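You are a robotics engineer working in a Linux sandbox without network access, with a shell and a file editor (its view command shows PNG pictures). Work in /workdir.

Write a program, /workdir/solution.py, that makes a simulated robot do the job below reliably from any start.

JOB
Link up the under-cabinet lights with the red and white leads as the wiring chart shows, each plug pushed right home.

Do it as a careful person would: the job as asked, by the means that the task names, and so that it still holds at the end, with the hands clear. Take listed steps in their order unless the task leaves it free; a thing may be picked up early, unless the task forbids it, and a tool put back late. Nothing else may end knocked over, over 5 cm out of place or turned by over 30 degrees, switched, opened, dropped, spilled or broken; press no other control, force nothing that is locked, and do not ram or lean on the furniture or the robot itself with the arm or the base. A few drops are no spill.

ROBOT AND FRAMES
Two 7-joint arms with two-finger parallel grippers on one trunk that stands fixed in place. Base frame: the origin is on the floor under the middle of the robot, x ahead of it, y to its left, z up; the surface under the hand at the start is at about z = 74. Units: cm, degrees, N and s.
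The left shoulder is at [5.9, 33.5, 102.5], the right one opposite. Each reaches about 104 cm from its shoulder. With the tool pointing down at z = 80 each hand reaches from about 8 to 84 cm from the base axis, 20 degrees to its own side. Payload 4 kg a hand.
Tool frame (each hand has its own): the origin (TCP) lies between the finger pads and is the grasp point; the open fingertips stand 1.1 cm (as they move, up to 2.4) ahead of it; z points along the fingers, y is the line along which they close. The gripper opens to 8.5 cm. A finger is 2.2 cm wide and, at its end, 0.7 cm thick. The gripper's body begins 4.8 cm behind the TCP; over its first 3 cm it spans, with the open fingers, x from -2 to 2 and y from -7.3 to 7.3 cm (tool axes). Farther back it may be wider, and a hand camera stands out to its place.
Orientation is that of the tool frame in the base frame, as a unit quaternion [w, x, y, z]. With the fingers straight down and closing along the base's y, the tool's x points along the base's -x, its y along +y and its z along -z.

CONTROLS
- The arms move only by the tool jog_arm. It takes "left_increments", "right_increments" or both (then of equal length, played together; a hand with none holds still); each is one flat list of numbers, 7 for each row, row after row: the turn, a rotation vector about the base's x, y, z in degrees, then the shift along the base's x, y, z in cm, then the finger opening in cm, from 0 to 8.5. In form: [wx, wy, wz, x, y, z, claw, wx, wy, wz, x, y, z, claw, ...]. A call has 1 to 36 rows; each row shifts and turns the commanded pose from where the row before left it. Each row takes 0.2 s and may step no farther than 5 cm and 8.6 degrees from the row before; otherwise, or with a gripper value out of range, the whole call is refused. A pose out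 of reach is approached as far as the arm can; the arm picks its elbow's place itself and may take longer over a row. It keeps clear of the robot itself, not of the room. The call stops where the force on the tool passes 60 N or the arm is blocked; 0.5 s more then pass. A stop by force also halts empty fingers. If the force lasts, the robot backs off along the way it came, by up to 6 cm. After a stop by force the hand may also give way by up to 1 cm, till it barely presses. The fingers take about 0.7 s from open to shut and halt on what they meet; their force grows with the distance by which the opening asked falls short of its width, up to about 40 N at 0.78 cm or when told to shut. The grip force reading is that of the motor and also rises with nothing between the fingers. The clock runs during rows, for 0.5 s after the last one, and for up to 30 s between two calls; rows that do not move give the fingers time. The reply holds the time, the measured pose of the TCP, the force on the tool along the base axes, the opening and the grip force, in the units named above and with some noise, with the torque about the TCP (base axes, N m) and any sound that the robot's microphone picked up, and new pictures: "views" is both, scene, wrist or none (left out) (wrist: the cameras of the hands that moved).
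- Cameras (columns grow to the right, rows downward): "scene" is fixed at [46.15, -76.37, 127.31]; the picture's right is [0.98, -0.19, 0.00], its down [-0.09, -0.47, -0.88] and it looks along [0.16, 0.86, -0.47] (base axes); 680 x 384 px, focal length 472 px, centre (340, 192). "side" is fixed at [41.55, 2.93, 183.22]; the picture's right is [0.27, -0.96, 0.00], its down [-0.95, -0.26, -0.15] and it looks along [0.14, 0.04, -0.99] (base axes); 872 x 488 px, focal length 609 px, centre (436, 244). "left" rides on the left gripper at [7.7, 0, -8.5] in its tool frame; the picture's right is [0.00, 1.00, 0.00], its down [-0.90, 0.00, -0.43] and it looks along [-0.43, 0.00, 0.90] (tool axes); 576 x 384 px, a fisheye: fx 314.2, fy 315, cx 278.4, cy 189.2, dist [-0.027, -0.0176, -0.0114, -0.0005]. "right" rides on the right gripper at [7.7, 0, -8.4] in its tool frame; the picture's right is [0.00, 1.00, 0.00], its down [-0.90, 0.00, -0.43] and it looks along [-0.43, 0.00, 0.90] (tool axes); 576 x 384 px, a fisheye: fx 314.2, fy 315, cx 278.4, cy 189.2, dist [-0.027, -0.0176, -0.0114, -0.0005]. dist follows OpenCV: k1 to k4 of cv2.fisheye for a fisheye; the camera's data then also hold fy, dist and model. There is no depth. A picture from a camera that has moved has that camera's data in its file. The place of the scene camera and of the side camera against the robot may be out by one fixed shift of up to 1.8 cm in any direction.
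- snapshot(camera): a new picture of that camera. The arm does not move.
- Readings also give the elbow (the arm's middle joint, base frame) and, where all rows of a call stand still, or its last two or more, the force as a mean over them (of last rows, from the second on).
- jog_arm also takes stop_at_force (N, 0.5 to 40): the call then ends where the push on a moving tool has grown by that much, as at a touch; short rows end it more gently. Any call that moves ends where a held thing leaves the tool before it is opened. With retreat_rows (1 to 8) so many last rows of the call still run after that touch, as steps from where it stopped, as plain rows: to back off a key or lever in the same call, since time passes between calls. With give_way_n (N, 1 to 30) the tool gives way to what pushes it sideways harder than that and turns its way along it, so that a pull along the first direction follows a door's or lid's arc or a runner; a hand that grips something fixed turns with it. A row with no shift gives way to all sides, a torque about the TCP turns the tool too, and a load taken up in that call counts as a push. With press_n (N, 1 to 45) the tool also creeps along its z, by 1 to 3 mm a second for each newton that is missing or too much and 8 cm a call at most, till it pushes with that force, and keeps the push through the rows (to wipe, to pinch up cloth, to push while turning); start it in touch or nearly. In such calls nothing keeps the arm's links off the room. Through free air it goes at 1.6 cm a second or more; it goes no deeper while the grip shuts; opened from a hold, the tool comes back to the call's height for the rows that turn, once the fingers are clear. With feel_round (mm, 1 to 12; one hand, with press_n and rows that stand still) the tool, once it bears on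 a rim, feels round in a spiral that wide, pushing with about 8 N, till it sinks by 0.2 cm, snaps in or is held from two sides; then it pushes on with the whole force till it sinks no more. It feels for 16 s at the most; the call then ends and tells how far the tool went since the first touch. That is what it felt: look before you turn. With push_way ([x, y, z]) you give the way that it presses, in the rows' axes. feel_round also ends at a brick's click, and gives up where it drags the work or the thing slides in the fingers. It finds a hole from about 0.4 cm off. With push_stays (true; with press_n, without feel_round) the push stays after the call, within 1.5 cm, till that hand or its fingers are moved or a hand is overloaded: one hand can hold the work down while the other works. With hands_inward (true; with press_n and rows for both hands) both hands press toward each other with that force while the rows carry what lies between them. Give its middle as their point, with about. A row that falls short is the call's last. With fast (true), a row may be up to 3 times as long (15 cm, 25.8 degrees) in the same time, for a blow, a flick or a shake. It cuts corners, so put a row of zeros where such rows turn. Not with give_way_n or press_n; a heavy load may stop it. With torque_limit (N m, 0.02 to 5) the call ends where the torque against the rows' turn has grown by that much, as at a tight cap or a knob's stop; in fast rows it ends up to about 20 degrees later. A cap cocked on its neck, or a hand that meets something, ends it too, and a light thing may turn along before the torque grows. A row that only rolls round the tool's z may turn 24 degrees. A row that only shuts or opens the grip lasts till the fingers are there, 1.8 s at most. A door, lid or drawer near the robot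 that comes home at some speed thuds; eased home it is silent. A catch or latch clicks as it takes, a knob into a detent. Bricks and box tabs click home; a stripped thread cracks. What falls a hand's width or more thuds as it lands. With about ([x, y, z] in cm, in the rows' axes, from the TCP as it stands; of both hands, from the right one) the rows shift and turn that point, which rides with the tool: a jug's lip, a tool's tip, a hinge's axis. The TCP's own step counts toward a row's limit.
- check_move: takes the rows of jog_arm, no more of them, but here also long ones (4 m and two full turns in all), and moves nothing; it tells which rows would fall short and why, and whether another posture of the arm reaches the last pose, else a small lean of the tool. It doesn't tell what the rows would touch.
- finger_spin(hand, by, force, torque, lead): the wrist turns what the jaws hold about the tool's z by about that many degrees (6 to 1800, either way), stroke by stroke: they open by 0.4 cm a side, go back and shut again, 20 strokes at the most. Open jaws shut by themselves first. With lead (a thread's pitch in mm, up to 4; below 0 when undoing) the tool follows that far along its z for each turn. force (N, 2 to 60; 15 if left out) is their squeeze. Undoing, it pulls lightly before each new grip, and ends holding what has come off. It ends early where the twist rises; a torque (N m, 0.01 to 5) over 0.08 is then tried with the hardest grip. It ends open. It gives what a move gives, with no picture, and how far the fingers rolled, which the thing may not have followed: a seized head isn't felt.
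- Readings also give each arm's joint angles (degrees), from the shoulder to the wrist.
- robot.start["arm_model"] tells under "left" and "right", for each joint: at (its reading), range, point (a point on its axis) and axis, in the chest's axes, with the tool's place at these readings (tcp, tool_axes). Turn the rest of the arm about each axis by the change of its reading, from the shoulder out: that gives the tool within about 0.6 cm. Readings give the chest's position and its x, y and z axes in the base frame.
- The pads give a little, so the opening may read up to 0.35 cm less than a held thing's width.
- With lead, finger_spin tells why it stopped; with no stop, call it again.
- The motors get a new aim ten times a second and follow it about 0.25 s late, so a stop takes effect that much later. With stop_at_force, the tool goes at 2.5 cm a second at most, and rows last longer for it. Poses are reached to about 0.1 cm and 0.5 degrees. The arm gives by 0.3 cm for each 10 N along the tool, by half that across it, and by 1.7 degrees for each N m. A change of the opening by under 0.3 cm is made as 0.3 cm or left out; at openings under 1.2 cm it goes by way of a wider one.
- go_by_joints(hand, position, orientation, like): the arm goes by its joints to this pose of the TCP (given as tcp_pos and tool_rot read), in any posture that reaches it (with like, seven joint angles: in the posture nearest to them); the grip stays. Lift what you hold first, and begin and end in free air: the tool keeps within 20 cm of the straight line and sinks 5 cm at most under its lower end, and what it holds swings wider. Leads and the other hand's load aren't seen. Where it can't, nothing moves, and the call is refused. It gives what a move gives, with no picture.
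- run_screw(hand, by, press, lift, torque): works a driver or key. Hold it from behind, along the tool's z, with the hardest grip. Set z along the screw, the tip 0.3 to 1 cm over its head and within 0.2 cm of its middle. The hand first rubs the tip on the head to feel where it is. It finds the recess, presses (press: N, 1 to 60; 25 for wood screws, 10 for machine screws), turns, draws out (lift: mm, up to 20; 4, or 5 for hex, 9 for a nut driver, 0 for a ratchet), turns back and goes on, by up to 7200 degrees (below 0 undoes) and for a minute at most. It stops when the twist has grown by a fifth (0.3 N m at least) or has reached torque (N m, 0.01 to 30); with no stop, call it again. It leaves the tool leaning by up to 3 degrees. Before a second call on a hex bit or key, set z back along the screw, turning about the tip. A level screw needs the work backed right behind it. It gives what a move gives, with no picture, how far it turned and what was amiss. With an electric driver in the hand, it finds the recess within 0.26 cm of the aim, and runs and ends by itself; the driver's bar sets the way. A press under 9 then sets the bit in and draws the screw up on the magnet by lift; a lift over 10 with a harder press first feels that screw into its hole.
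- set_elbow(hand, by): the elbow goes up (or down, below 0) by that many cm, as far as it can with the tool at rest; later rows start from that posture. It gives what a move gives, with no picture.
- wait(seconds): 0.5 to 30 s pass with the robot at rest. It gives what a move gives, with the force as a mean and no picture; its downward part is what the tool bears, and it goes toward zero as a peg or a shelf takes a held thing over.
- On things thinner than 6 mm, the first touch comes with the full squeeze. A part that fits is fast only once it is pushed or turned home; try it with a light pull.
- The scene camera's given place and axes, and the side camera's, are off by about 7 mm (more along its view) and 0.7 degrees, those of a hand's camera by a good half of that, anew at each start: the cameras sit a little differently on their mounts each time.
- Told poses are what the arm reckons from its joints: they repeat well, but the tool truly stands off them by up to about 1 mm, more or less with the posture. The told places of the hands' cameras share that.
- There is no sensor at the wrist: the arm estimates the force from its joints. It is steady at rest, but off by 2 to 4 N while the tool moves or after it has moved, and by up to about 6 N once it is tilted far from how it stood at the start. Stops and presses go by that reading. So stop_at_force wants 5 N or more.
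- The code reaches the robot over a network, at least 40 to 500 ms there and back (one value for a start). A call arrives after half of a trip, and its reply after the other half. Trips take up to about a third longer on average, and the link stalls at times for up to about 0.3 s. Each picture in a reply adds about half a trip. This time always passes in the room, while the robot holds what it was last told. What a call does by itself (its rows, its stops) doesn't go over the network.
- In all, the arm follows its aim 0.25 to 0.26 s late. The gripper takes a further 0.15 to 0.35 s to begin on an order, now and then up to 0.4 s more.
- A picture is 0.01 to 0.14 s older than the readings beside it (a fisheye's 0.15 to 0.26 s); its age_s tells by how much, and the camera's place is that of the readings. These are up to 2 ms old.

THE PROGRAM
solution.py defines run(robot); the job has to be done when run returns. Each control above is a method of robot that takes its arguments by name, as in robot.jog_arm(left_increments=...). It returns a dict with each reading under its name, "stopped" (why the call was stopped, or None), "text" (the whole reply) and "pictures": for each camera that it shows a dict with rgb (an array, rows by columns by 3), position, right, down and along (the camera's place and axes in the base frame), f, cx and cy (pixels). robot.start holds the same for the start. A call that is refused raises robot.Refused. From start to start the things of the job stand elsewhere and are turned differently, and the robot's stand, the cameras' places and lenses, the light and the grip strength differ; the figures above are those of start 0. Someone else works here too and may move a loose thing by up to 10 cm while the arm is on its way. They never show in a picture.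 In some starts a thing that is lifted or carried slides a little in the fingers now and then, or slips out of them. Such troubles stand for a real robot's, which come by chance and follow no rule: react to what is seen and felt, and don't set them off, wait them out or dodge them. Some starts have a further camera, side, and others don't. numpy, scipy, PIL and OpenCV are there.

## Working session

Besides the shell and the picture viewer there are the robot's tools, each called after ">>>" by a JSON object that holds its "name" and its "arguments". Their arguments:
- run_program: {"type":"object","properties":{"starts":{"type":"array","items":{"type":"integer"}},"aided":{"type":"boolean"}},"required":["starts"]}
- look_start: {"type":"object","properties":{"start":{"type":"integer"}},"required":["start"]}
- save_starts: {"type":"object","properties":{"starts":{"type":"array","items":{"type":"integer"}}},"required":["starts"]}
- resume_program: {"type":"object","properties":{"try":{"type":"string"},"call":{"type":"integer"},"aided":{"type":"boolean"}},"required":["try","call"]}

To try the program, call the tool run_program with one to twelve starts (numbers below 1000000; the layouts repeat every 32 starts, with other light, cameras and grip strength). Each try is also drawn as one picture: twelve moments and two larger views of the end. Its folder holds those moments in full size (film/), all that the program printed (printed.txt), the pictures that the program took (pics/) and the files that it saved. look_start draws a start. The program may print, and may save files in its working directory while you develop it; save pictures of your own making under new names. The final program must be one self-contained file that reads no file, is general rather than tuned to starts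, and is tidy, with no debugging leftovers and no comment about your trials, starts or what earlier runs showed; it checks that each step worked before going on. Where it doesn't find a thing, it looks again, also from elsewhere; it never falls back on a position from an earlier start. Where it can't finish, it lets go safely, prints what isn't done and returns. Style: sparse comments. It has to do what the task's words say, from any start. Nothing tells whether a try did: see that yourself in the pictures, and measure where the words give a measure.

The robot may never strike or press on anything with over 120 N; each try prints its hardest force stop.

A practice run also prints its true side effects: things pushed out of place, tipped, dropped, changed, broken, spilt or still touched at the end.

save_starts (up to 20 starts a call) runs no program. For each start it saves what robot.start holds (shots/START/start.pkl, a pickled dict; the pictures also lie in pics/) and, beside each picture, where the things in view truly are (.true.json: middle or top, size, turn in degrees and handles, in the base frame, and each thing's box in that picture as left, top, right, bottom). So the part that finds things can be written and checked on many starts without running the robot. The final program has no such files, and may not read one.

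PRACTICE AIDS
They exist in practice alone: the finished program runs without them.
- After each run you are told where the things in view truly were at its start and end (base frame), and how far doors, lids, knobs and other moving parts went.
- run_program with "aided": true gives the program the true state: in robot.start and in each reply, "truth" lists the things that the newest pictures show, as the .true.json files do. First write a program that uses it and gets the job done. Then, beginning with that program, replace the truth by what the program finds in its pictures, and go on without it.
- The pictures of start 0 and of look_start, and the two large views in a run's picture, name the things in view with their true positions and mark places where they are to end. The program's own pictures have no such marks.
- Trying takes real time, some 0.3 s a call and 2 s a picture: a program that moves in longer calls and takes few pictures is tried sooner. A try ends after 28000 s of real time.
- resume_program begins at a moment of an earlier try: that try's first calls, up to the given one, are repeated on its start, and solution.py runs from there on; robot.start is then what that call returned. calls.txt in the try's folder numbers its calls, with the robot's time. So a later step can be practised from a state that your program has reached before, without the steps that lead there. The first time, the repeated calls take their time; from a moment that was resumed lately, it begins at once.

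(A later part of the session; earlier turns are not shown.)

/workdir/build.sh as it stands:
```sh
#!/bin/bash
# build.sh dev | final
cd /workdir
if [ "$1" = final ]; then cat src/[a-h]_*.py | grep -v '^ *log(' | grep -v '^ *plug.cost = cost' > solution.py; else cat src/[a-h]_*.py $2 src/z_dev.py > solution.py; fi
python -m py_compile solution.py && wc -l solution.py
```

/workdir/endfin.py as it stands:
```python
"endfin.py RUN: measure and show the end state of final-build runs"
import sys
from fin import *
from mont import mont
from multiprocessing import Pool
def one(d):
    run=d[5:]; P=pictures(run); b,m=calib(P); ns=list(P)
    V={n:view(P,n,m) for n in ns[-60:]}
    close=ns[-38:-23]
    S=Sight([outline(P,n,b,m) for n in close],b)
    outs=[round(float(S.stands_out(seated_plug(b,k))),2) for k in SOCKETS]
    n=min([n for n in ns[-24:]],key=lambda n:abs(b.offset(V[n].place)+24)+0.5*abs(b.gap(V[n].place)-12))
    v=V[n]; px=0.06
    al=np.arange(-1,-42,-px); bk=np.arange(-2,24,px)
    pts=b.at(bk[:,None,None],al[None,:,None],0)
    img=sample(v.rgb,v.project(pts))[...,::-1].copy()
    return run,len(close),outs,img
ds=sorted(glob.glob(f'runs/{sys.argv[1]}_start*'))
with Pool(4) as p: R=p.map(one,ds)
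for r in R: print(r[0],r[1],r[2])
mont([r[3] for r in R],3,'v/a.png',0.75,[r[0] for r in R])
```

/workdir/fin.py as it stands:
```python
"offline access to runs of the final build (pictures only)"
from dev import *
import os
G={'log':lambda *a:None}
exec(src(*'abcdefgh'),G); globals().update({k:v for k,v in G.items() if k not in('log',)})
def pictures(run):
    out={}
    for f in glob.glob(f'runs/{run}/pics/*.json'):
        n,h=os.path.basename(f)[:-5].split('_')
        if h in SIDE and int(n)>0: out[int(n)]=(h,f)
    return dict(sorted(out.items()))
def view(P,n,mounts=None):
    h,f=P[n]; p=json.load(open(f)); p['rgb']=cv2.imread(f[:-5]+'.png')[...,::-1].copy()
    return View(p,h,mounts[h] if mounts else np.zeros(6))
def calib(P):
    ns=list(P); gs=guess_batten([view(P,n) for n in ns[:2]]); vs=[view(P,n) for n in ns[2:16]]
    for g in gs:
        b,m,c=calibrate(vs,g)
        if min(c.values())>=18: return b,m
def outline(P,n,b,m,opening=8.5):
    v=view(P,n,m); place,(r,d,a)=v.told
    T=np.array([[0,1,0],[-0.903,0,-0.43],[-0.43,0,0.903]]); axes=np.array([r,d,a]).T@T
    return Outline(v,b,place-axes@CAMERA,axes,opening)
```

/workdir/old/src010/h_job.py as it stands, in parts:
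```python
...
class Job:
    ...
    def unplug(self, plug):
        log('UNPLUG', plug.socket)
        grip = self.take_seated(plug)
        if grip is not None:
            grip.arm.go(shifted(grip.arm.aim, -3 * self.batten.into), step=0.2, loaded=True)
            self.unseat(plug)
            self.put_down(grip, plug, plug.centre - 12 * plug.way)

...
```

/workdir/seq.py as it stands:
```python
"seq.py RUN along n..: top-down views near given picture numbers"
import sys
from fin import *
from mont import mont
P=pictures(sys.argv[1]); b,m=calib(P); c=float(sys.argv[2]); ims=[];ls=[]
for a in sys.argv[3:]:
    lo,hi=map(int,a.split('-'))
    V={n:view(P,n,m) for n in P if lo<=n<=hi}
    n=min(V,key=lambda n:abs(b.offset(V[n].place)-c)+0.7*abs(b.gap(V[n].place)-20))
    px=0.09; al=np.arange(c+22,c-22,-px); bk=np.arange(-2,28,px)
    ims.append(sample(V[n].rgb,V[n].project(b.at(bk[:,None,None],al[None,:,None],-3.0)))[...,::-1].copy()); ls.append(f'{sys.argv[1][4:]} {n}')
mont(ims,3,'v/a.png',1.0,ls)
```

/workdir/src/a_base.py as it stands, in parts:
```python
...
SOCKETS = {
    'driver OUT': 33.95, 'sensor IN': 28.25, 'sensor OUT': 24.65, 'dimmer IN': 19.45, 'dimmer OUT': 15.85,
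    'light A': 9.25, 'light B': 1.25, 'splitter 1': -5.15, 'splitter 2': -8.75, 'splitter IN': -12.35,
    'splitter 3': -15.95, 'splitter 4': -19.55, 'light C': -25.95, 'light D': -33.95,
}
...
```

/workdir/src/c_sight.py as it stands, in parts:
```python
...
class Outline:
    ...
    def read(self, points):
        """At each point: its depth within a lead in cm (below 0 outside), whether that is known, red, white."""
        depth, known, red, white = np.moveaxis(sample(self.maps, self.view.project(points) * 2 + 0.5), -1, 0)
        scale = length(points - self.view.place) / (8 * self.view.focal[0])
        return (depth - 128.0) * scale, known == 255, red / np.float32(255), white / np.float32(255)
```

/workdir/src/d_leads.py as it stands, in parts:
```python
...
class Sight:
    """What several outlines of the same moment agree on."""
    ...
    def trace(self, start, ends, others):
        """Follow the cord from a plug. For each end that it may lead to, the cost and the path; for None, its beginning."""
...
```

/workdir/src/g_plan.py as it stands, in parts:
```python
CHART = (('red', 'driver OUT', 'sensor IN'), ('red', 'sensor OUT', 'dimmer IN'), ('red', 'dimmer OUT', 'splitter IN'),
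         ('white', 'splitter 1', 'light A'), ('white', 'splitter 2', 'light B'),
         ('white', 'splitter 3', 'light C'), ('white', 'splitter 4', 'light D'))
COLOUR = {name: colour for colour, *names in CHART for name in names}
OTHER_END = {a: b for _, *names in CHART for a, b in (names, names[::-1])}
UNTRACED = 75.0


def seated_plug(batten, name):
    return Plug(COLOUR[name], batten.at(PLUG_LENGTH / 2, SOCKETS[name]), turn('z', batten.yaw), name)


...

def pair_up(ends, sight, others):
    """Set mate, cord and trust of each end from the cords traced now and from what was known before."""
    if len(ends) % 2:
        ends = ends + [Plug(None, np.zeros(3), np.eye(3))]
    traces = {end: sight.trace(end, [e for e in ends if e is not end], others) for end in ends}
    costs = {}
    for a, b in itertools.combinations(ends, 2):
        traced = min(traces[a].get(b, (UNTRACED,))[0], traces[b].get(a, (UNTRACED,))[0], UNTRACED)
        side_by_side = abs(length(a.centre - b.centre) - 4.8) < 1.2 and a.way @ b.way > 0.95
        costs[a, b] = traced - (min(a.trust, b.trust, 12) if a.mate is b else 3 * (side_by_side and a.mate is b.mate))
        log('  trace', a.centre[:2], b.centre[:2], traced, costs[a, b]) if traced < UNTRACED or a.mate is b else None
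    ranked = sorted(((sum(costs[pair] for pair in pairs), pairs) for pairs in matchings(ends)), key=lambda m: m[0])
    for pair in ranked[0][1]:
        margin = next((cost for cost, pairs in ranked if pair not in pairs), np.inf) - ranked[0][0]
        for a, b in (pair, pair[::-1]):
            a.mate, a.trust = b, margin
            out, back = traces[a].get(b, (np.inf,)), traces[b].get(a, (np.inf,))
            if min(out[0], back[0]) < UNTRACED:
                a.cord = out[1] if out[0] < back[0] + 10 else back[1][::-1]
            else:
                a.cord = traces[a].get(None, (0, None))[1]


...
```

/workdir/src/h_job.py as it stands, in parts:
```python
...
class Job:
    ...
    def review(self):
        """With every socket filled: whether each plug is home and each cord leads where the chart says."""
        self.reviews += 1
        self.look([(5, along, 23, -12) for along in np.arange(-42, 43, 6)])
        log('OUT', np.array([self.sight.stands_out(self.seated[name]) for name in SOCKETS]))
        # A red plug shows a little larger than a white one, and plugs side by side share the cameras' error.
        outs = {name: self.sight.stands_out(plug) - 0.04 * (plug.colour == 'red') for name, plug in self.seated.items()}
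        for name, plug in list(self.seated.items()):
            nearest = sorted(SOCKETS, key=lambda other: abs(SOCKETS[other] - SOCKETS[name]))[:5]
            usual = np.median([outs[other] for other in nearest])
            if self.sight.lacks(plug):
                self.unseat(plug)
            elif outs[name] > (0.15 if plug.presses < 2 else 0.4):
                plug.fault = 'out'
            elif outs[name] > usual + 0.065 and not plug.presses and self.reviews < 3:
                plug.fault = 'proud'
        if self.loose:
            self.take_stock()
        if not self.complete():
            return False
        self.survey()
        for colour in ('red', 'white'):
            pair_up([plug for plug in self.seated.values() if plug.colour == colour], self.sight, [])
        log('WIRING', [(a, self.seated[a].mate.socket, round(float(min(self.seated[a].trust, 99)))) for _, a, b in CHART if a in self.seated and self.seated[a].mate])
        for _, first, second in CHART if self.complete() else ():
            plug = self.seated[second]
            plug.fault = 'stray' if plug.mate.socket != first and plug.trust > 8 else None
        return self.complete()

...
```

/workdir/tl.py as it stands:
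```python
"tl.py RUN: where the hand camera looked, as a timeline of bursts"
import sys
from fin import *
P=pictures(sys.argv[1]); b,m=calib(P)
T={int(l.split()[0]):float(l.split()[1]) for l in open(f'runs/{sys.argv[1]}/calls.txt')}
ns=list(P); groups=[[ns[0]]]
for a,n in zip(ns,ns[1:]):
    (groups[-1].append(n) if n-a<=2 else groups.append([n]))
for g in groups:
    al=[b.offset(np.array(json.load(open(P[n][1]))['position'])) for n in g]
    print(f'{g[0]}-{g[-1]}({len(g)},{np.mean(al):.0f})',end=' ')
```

View /workdir/v/b.png

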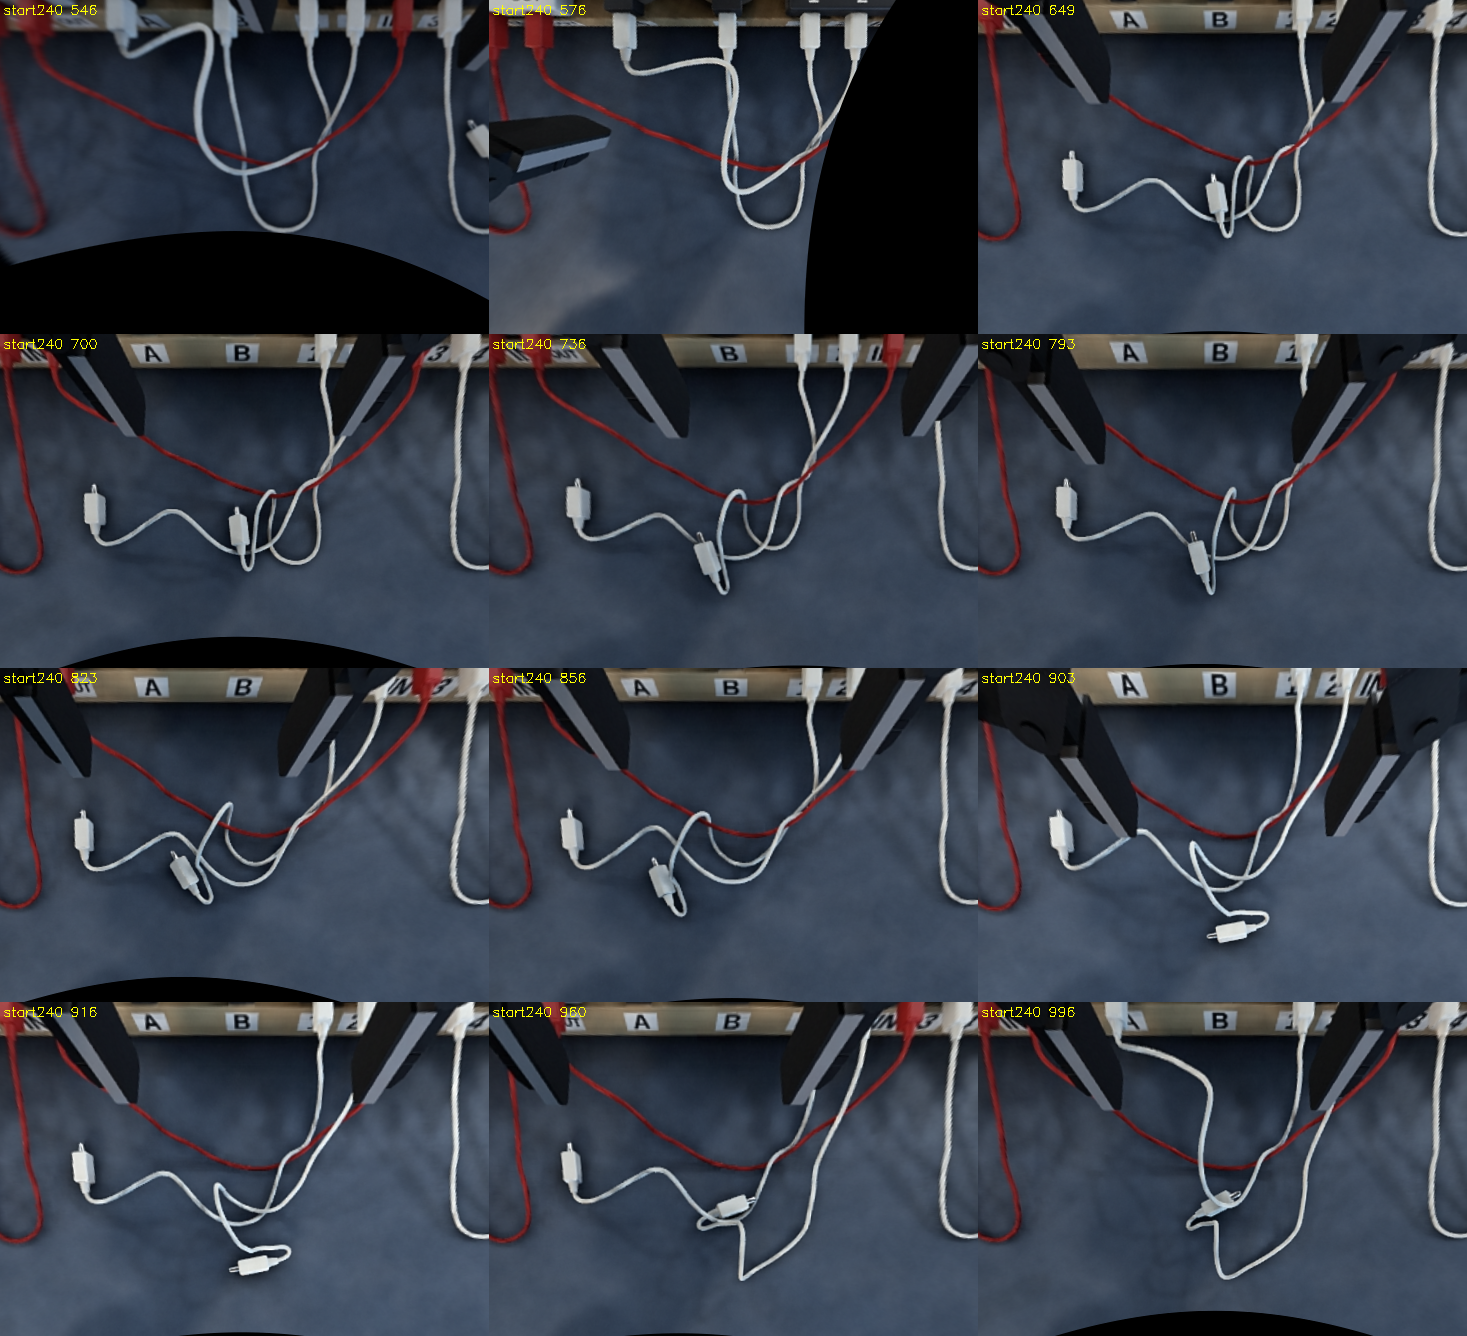

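View /workdir/v/a.png

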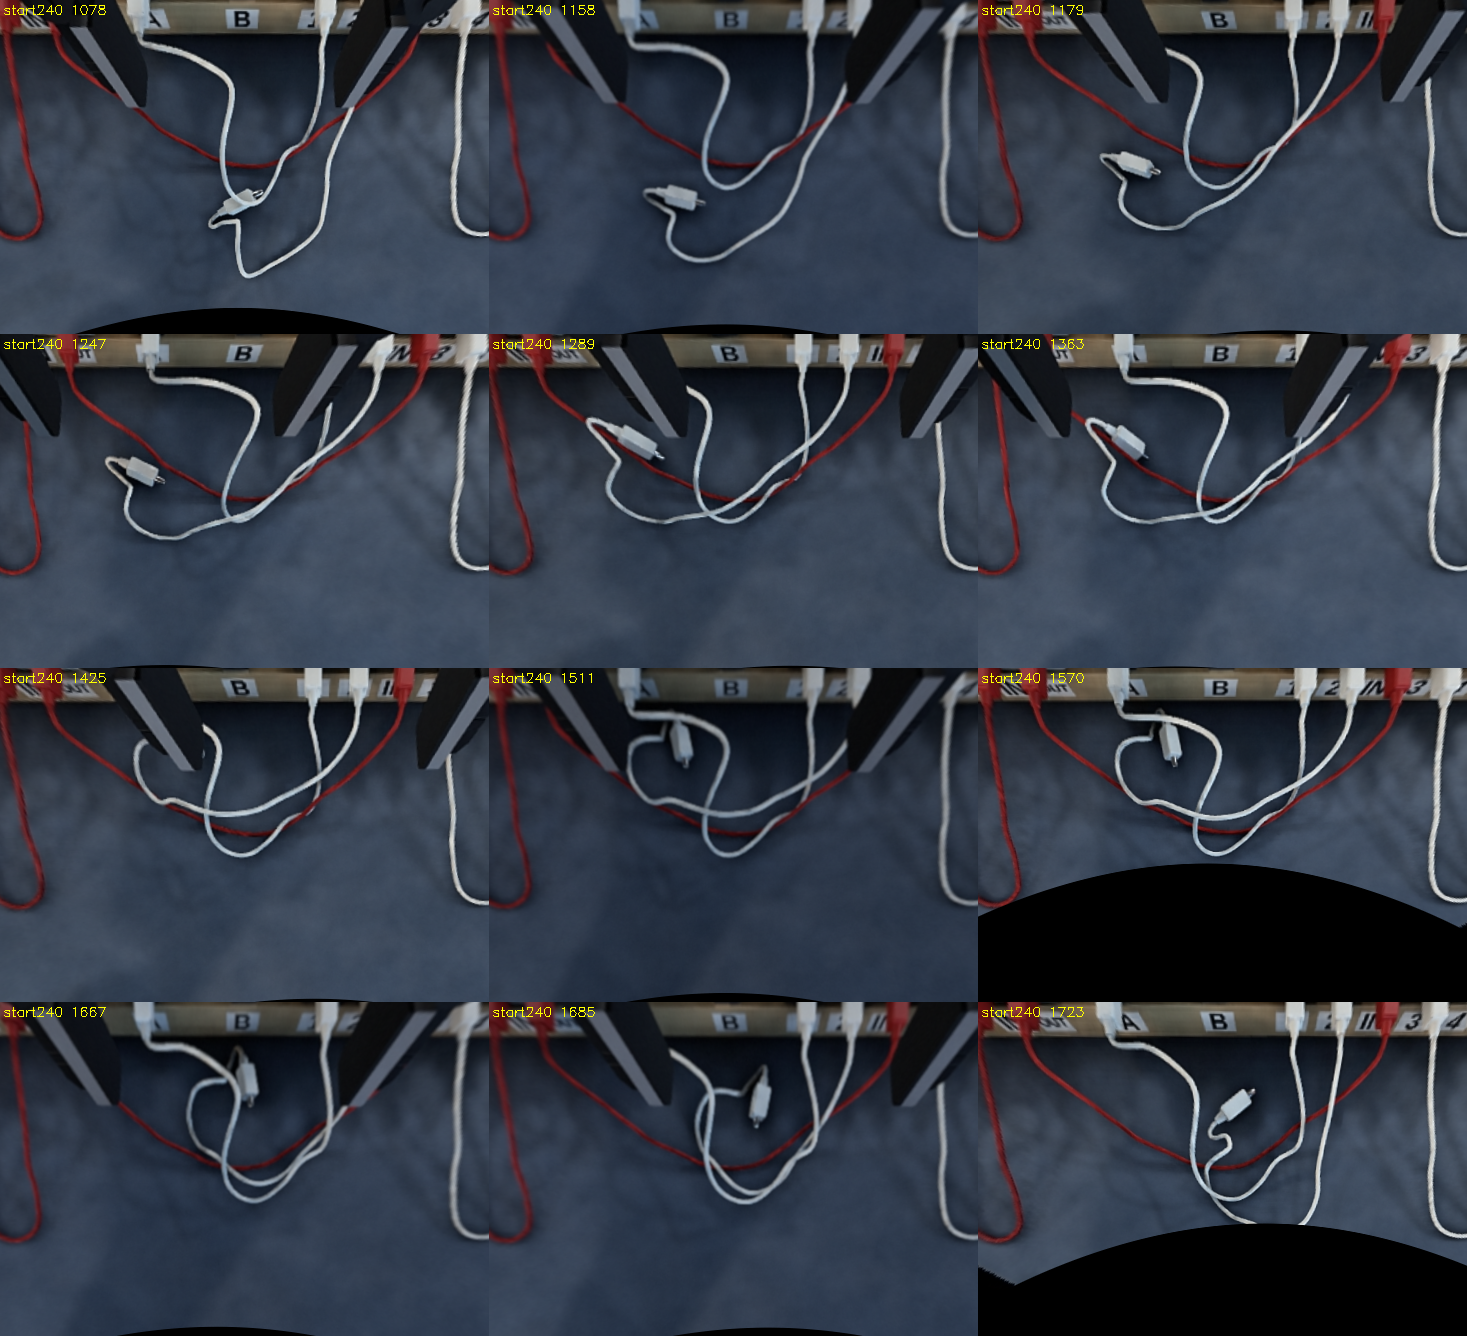

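```bash
cd /workdir && grep -l 'REDO.*stray' runs/*/log.txt; grep -h 'WIRING' runs/02*/log.txt | cut -c1-260 | awk '{print}' | python -c "
import sys,re
v=[]
for l in sys.stdin:
    w=eval(l.split('WIRING ')[1]); ok=[b for a,b,c in w]==['sensor IN','dimmer IN','splitter IN','light A','light B','light C','light D']
    v.append((ok,min(c for a,b,c in w)))
print(len(v),sorted(v))"
cat > t31.py <<'E'
from fin import *
import sys
run=sys.argv[1]; P=pictures(run); b,m=calib(P)
def traces(ns):
    S=Sight([outline(P,n,b,m) for n in ns],b)
    ends=[seated_plug(b,k) for k in SOCKETS if COLOUR[k]=='white']
    for e in ends:
        t=S.trace(e,[o for o in ends if o is not e],[])
        print('  ',e.socket,{(o.socket if o else None):round(float(c[0])) for o,c in t.items()})
ns=[n for n in P if 561<=n<=610];print(ns,len(ns))
traces(ns[15:38])
print('end'); traces(list(P)[-23:])
E
python t31.py 031_start240
```

```text
29 [(True, 25), (True, 26), (True, 27), (True, 29), (True, 29), (True, 29), (True, 30), (True, 30), (True, 30), (True, 31), (True, 31), (True, 31), (True, 31), (True, 31), (True, 32), (True, 32), (True, 32), (True, 32), (True, 32), (True, 33), (True, 33), (True, 33), (True, 33), (True, 34), (True, 35), (True, 38), (True, 45), (True, 58), (True, 75)]
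[561, 562, 563, 564, 565, 566, 568, 569, 570, 572, 573, 574, 575, 576, 577, 579, 580, 581, 582, 583, 584, 585, 586, 587, 588, 590, 591, 592, 593, 594, 595, 596, 597, 598, 599, 600, 601, 602, 603, 605, 606, 607, 608, 610] 44
   light A {None: 3}
   light B {None: 11, 'splitter 1': 21, 'splitter 2': 20}
   splitter 1 {None: 15, 'light A': 42, 'light B': 23}
   splitter 2 {None: 11, 'light B': 20}
   splitter 3 {None: 9, 'light C': 15, 'splitter 4': 20}
   splitter 4 {None: 8, 'light D': 14, 'splitter 3': 21}
   light C {None: 9, 'light D': 19, 'splitter 3': 15}
   light D {None: 8, 'light C': 21, 'splitter 4': 15}
end
   light A {None: 26, 'splitter 1': 38, 'splitter 2': 44}
   light B {None: 5, 'splitter 1': 61, 'splitter 2': 54}
   splitter 1 {None: 15, 'light A': 29}
   splitter 2 {None: 10, 'light A': 33}
   splitter 3 {None: 8, 'light C': 14, 'splitter 4': 19}
   splitter 4 {None: 7, 'light D': 15, 'splitter 3': 21}
   light C {None: 9, 'light D': 20, 'splitter 3': 15}
   light D {None: 8, 'splitter 4': 13}
```

```bash
cd /workdir && for s in 235 241 243; do echo $s; python tl.py 031_start$s; echo; done
```

```text
235
1-2(2,-5) 5-13(7,20) 16-68(36,1) 84-103(16,25) 106-106(1,29) 121-128(6,33) 143-187(37,13) 201-201(1,6) 204-207(4,-10) 210-210(1,-10) 225-246(19,-15) 262-268(6,11) 282-295(13,10) 298-298(1,15) 312-318(6,-20) 333-355(21,-26) 358-371(14,22) 374-380(6,-16) 394-417(19,-12) 426-434(8,6) 437-448(11,-22) 457-495(32,-4) 509-547(34,-11) 556-579(20,-8) 594-600(6,-33) 613-628(14,-31) 642-648(6,20) 659-665(6,25) 675-681(6,29) 691-697(6,34) 708-714(6,2) 724-731(6,-8) 743-749(6,16) 760-766(6,-12) 776-782(6,-26) 793-799(6,-16) 809-850(38,0) 
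241
1-2(2,9) 5-13(7,20) 16-25(7,-16) 28-38(8,38) 41-60(15,-19) 64-71(6,22) 89-111(18,27) 127-131(5,44) 134-134(1,43) 150-170(17,29) 185-192(6,-2) 206-226(18,-9) 240-244(5,-10) 247-247(1,-10) 261-294(30,-15) 303-336(30,-14) 346-376(29,-14) 379-379(1,-0) 388-407(18,-15) 422-428(6,14) 443-485(37,5) 493-508(13,13) 511-521(9,13) 529-555(22,12) 566-582(14,12) 597-612(15,-19) 621-658(34,-5) 666-672(6,-13) 685-700(14,-23) 713-719(6,-34) 733-747(14,-31) 761-768(6,20) 778-784(6,25) 794-800(6,34) 810-817(6,29) 828-834(6,-5) 844-851(6,10) 862-869(6,2) 879-885(6,-8) 896-902(6,16) 913-919(6,-12) 931-971(38,0) 
243
1-2(2,-1) 5-14(7,19) 17-69(36,1) 85-106(17,27) 123-130(6,-18) 146-169(19,-14) 185-191(6,43) 206-223(16,29) 238-244(6,14) 258-272(13,11) 275-275(1,12) 289-295(6,-34) 310-311(2,15) 314-332(17,-22) 347-354(6,-2) 368-376(8,1) 379-385(6,-5) 399-406(6,2) 420-447(22,1) 455-482(23,2) 491-507(15,5) 516-532(14,3) 541-557(14,1) 571-577(6,20) 587-593(6,25) 605-611(6,-26) 621-627(6,-16) 638-645(6,34) 655-661(6,29) 671-677(6,16) 689-695(6,-12) 705-711(6,-34) 721-728(6,-19) 739-745(6,10) 756-762(6,-5) 773-779(6,-8) 789-804(15,0) 807-830(23,0) 
```

```bash
cd /workdir && cat > t32.py <<'E'
from fin import *
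import sys
from multiprocessing import Pool
P=pictures('031_start240'); b,m=calib(P)
ns=[n for n in P if 561<=n<=610][15:38]
O={n:outline(P,n,b,m) for n in ns}
def one(k):
    rng=np.random.default_rng(k)
    use=[n for n in ns if k==0 or rng.random()>0.08]
    S=Sight([O[n] for n in use],b)
    ends={k:seated_plug(b,k) for k in ('light A','light B','splitter 1','splitter 2')}
    T={k:S.trace(e,[o for o in ends.values() if o is not e],[]) for k,e in ends.items()}
    c=lambda x,y:round(float(min(T[x].get(ends[y],(75,))[0],T[y].get(ends[x],(75,))[0],75)))
    return dict(A1=c('light A','splitter 1'),B2=c('light B','splitter 2'),A2=c('light A','splitter 2'),B1=c('light B','splitter 1'))
with Pool(4) as p:
    for r in p.map(one,range(12)): print(r,'margin for wrong',r['A1']+r['B2']-r['A2']-r['B1'])
E
python t32.py
```

```text
{'A1': 42, 'B2': 20, 'A2': 75, 'B1': 21} margin for wrong -34
{'A1': 75, 'B2': 20, 'A2': 75, 'B1': 24} margin for wrong -4
{'A1': 42, 'B2': 20, 'A2': 75, 'B1': 23} margin for wrong -36
{'A1': 75, 'B2': 20, 'A2': 75, 'B1': 23} margin for wrong -3
{'A1': 42, 'B2': 20, 'A2': 75, 'B1': 21} margin for wrong -34
{'A1': 61, 'B2': 22, 'A2': 75, 'B1': 25} margin for wrong -17
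{'A1': 75, 'B2': 21, 'A2': 36, 'B1': 23} margin for wrong 37
{'A1': 75, 'B2': 21, 'A2': 34, 'B1': 24} margin for wrong 38
{'A1': 42, 'B2': 20, 'A2': 75, 'B1': 21} margin for wrong -34
{'A1': 39, 'B2': 20, 'A2': 75, 'B1': 23} margin for wrong -39
{'A1': 42, 'B2': 20, 'A2': 75, 'B1': 21} margin for wrong -34
{'A1': 75, 'B2': 21, 'A2': 34, 'B1': 24} margin for wrong 38
```

```bash
cd /workdir && grep -A7 'HAUL' runs/029_start211/log.txt | grep -v "^--" | sed -e 's/the force on the tool changed.*/FORCE/' | cut -c1-210 | head -60
```

```text
[351 1008] HAUL 1.05 [55.16, 7.72, 76.99, 7.78, 0.0, 0.0]
[351 1008] TAKE right [55.78, 4.83, 76.47, 37.78, 0.0, 0.0] open 2.0 cost 1.05 lean 0 flip 0 
[352 1016] right go [55.78, 4.83, 83.47, 37.78, 0.0, 0.0] off [-0.05, -0.03, 0.07, -0.33, -0.22, 0.07] F [-0.9, 0.0, -1.2] w 2.04  
[353 1017] right go [55.78, 4.83, 81.97, 37.78, 0.0, 0.0] off [-0.01, 0.03, -0.08, 0.29, 0.07, -0.15] F [-0.7, 0.9, 0.5] w 2.04  
[354 1020] right go [55.78, 4.83, 76.47, 37.78, 0.0, 0.0] off [-0.0, 0.08, -0.09, 0.29, 0.07, -0.15] F [-2.4, 1.1, 0.6] w 2.04 {'stop_at_force': 10} 
[355 1022] right go [55.78, 4.83, 76.47, 37.78, 0.0, 0.0] off [0.08, 0.03, -0.04, 0.29, 0.11, -0.04] F [-0.9, 1.1, 0.4] w 0.4  
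[356 1025] right go [55.16, 7.72, 76.99, 7.78, 0.0, 0.0] off [0.33, -3.7, 0.48, 29.92, 1.34, -0.34] F [2.6, 2.6, 1.2] w 0.4 {'stop_at_force': 10} ['stopped in row 7 (right hand): FORCE
[357 1027] right go [55.49, 4.02, 77.47, 37.7, 1.34, -0.34] off [-0.04, -0.01, -0.01, -0.14, 0.14, 0.07] F [-0.5, 2.5, -0.2] w 2.0  
[397 1134] HAUL 0.75 [54.91, 7.2, 77.04, 5.04, 0.0, 0.0]
[397 1134] TAKE right [55.91, 4.17, 76.47, 35.04, 0.0, 0.0] open 2.0 cost 0.75 lean 0 flip 0 
[398 1145] right go [55.91, 4.17, 83.47, 35.04, 0.0, 0.0] off [-0.07, -0.02, 0.04, -0.24, -0.11, 0.03] F [-0.9, 0.9, 1.0] w 2.0  
[399 1146] right go [55.91, 4.17, 81.97, 35.04, 0.0, 0.0] off [0.07, 0.02, -0.03, 0.23, 0.03, 0.11] F [-0.5, 1.3, 0.1] w 2.0  
[400 1149] right go [55.91, 4.17, 76.47, 35.04, 0.0, 0.0] off [0.05, -0.01, -0.07, 0.23, 0.03, 0.11] F [-0.7, 1.9, -0.1] w 2.0 {'stop_at_force': 10} 
[401 1151] right go [55.91, 4.17, 76.47, 35.04, 0.0, 0.0] off [0.06, -0.0, -0.04, 0.23, -0.04, 0.25] F [-0.6, 1.8, 0.0] w 0.32  
[402 1155] right go [54.91, 7.2, 77.04, 5.04, 0.0, 0.0] off [0.75, -3.7, 4.58, 29.65, 0.98, 0.05] F [3.4, 2.6, -0.2] w 0.28 {'stop_at_force': 10} ['stopped in row 13 (right hand): FORCE
[403 1158] right go [55.66, 3.5, 81.62, 34.69, 0.98, 0.05] off [0.14, 0.0, 0.04, -0.0, 0.11, -0.03] F [-1.5, 0.8, 0.0] w 1.96  
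[444 1265] HAUL 1.55 [49.81, 6.99, 76.99, -76.1, 0.0, 0.0]
[444 1265] TAKE right [53.94, -2.89, 76.47, -46.1, 0.0, 0.0] open 1.5 cost 1.55 lean 0 flip 180 
[445 1272] right go [53.94, -2.89, 83.47, -46.1, 0.0, 0.0] off [0.01, -0.05, -0.01, -0.05, 0.12, 0.3] F [-1.2, 0.0, -0.8] w 1.48  
[446 1273] right go [53.94, -2.89, 81.97, -46.1, 0.0, 0.0] off [0.03, -0.03, -0.03, 0.1, 0.12, 0.3] F [-1.0, 1.0, 1.6] w 1.48  
[447 1276] right go [53.94, -2.89, 76.47, -46.1, 0.0, 0.0] off [0.03, 0.04, -0.04, 0.05, 0.12, 0.3] F [0.0, 2.6, 0.7] w 1.48 {'stop_at_force': 10} 
[448 1278] right go [53.94, -2.89, 76.47, -46.1, 0.0, 0.0] off [0.03, 0.04, -0.03, 0.05, 0.12, 0.3] F [0.4, 2.5, 0.3] w 0.28  
[449 1284] right go [49.81, 6.99, 76.99, -76.1, 0.0, 0.0] off [3.86, -6.08, 1.43, 13.95, 0.9, 0.95] F [0.5, -0.1, 0.7] w 0.28 {'stop_at_force': 10} ['stopped in row 24 (right hand): FORCE
[450 1286] right go [53.67, 0.91, 78.42, -62.16, 0.9, 0.95] off [-0.21, 0.07, -0.04, 0.31, -0.18, -0.38] F [-2.3, -0.6, 0.6] w 2.0  
[491 1395] HAUL 1.5 [53.43, 4.9, 76.94, 13.23, 0.0, 0.0]
[491 1395] TAKE right [55.13, 3.69, 76.47, 43.23, 0.0, 0.0] open 2.0 cost 1.5 lean 0 flip 0 
[492 1402] right go [55.13, 3.69, 83.47, 43.23, 0.0, 0.0] off [0.04, 0.01, 0.0, 0.09, 0.15, 0.06] F [-1.7, 2.0, -0.9] w 1.96  
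[493 1403] right go [55.13, 3.69, 81.97, 43.23, 0.0, 0.0] off [0.01, 0.05, 0.01, 0.09, 0.15, 0.06] F [-1.6, 2.5, -1.1] w 1.96  
[494 1407] right go [55.13, 3.69, 76.47, 43.23, 0.0, 0.0] off [0.02, 0.0, -0.02, 0.09, 0.15, 0.06] F [-1.1, 2.8, -1.2] w 1.96 {'stop_at_force': 10} 
[495 1409] right go [55.13, 3.69, 76.47, 43.23, 0.0, 0.0] off [0.02, 0.0, 0.0, 0.09, 0.15, 0.06] F [-0.8, 2.6, -0.9] w 0.28  
[496 1412] right go [53.43, 4.9, 76.94, 13.23, 0.0, 0.0] off [1.46, -2.03, 4.94, 29.68, 1.21, -0.35] F [2.0, 4.5, -2.1] w 0.28 {'stop_at_force': 10} ['stopped in row 14 (right hand): FORCE
[497 1416] right go [54.89, 2.87, 81.88, 42.92, 1.21, -0.35] off [0.15, 0.03, 0.05, 0.0, 0.0, 0.0] F [-1.9, 2.2, 0.7] w 2.0  
[538 1523] HAUL 1.88 [53.12, 4.74, 76.88, 10.83, 0.0, 0.0]
[538 1523] TAKE right [55.15, 3.49, 76.47, 40.83, 0.0, 0.0] open 2.0 cost 1.88 lean 0 flip 0 
[539 1533] right go [55.15, 3.49, 83.47, 40.83, 0.0, 0.0] off [-0.01, 0.07, 0.03, -0.12, 0.36, -0.01] F [-2.2, 2.1, 1.5] w 2.0  
[540 1534] right go [55.15, 3.49, 81.97, 40.83, 0.0, 0.0] off [-0.01, 0.07, -0.04, -0.12, -0.25, -0.03] F [-2.6, 3.1, -2.8] w 2.0  
[541 1537] right go [55.15, 3.49, 76.47, 40.83, 0.0, 0.0] off [0.07, 0.03, -0.05, -0.12, -0.25, -0.03] F [-2.6, 1.5, -0.1] w 2.0 {'stop_at_force': 10} 
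[542 1540] right go [55.15, 3.49, 76.47, 40.83, 0.0, 0.0] off [0.07, 0.03, -0.01, -0.12, -0.25, -0.03] F [-2.7, 1.4, 0.6] w 0.28  
[543 1542] right go [53.12, 4.74, 76.88, 10.83, 0.0, 0.0] off [1.82, -1.77, 0.62, 29.51, 0.65, -0.24] F [1.0, 2.2, 0.0] w 0.28 {'stop_at_force': 10} ['stopped in row 6 (right hand): FORCE
[544 1544] right go [54.94, 2.97, 77.5, 40.35, 0.65, -0.24] off [-0.15, 0.02, -0.08, 0.04, -0.47, 0.05] F [-2.4, 3.2, 0.0] w 2.0  
```

```bash
cd /workdir && python - <<'E'
def edit(p,*pairs):
    s=open(p).read()
    for a,b in pairs:
        assert s.count(a)==1,a
        s=s.replace(a,b)
    open(p,'w').write(s)
edit('src/g_plan.py',
 ("UNTRACED = 75.0\n","# What it costs to pair two plugs whose cord is not traced. In the last check that weighs less: a kinked cord is\n# easily lost, and only a cleanly traced one is reason to unplug.\nUNTRACED, UNTRACED_AT_LAST = 75.0, 45.0\n"),
 ("def pair_up(ends, sight, others):","def pair_up(ends, sight, others, untraced=UNTRACED):"),
 ("traced = min(traces[a].get(b, (UNTRACED,))[0], traces[b].get(a, (UNTRACED,))[0], UNTRACED)","traced = min(traces[a].get(b, (untraced,))[0], traces[b].get(a, (untraced,))[0], untraced)"))
edit('src/h_job.py',
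 ("if plug.colour == colour], self.sight, [])","if plug.colour == colour], self.sight, [], UNTRACED_AT_LAST)"))
E
cat > t33.py <<'E'
from fin import *
from multiprocessing import Pool
W=[l[1:] for l in CHART if l[0]=='white']
def verdict(S,b,believed):
    ends={k:seated_plug(b,k) for l in W for k in l}
    for x,y in believed:
        ends[x].mate,ends[y].mate,ends[x].trust,ends[y].trust=ends[y],ends[x],20,20
    pair_up(list(ends.values()),S,[],UNTRACED_AT_LAST)
    return [(y,round(float(ends[y].trust))) for x,y in believed if ends[y].mate.socket!=x and ends[y].trust>8]
P=pictures('031_start240'); b,m=calib(P)
ns=[n for n in P if 561<=n<=610][15:38]
O={n:outline(P,n,b,m) for n in ns}
def one(k):
    rng=np.random.default_rng(k)
    return verdict(Sight([O[n] for n in ns if k==0 or rng.random()>0.08],b),b,W)
def two(run):
    P=pictures(run); b,m=calib(P); S=Sight([outline(P,n,b,m) for n in list(P)[-23:]],b)
    swap=lambda i,j:[(W[k][0],W[j if k==i else i if k==j else k][1]) for k in range(4)]
    return run,verdict(S,b,W),[len(verdict(S,b,swap(i,j))) for i,j in((0,1),(2,3),(1,2))]
with Pool(4) as p:
    print('kinked, rightly wired:',p.map(one,range(12)))
    for r in p.map(two,[d[5:] for d in sorted(glob.glob('runs/03[01]_start*'))]): print(*r)
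E
python t33.py
```

```text
Still running in the background as job /tmp/bash_jobs.1000/da8765f14381 (pid 4888).
```

```bash
cat /tmp/bash_jobs.1000/da8765f14381/stdout /tmp/bash_jobs.1000/da8765f14381/stderr
```

```text
kinked, rightly wired: [[], [], [], [], [], [], [], [], [], [], [], []]
030_start224 [] [0, 0, 0]
030_start225 [] [2, 0, 2]
030_start226 [] [2, 2, 2]
030_start227 [] [2, 2, 2]
030_start228 [] [0, 2, 2]
030_start229 [] [2, 2, 2]
030_start230 [] [2, 0, 2]
030_start231 [] [0, 2, 2]
030_start232 [] [0, 0, 2]
030_start233 [] [2, 2, 2]
031_start234 [] [2, 2, 2]
031_start235 [] [2, 2, 2]
031_start236 [] [0, 2, 2]
031_start237 [] [2, 2, 2]
031_start238 [] [2, 0, 2]
031_start239 [] [2, 2, 2]
031_start240 [] [0, 2, 0]
031_start241 [] [2, 0, 0]
031_start242 [] [2, 2, 2]
031_start243 [] [0, 2, 2]
```

```bash
cd /workdir && ./build.sh final && cp solution.py old/final_c.py && cp -r src old/src032 && diff old/final_b.py solution.py; awk 'length>125' solution.py | wc -l
```

```text
1396 solution.py
763c763,765
< UNTRACED = 75.0
---
> # What it costs to pair two plugs whose cord is not traced. In the last check that weighs less: a kinked cord is
> # easily lost, and only a cleanly traced one is reason to unplug.
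> UNTRACED, UNTRACED_AT_LAST = 75.0, 45.0
794c796
< def pair_up(ends, sight, others):
---
> def pair_up(ends, sight, others, untraced=UNTRACED):
801c803
<         traced = min(traces[a].get(b, (UNTRACED,))[0], traces[b].get(a, (UNTRACED,))[0], UNTRACED)
---
>         traced = min(traces[a].get(b, (untraced,))[0], traces[b].get(a, (untraced,))[0], untraced)
1062c1064
<             pair_up([plug for plug in self.seated.values() if plug.colour == colour], self.sight, [])
---
>             pair_up([plug for plug in self.seated.values() if plug.colour == colour], self.sight, [], UNTRACED_AT_LAST)
0
```

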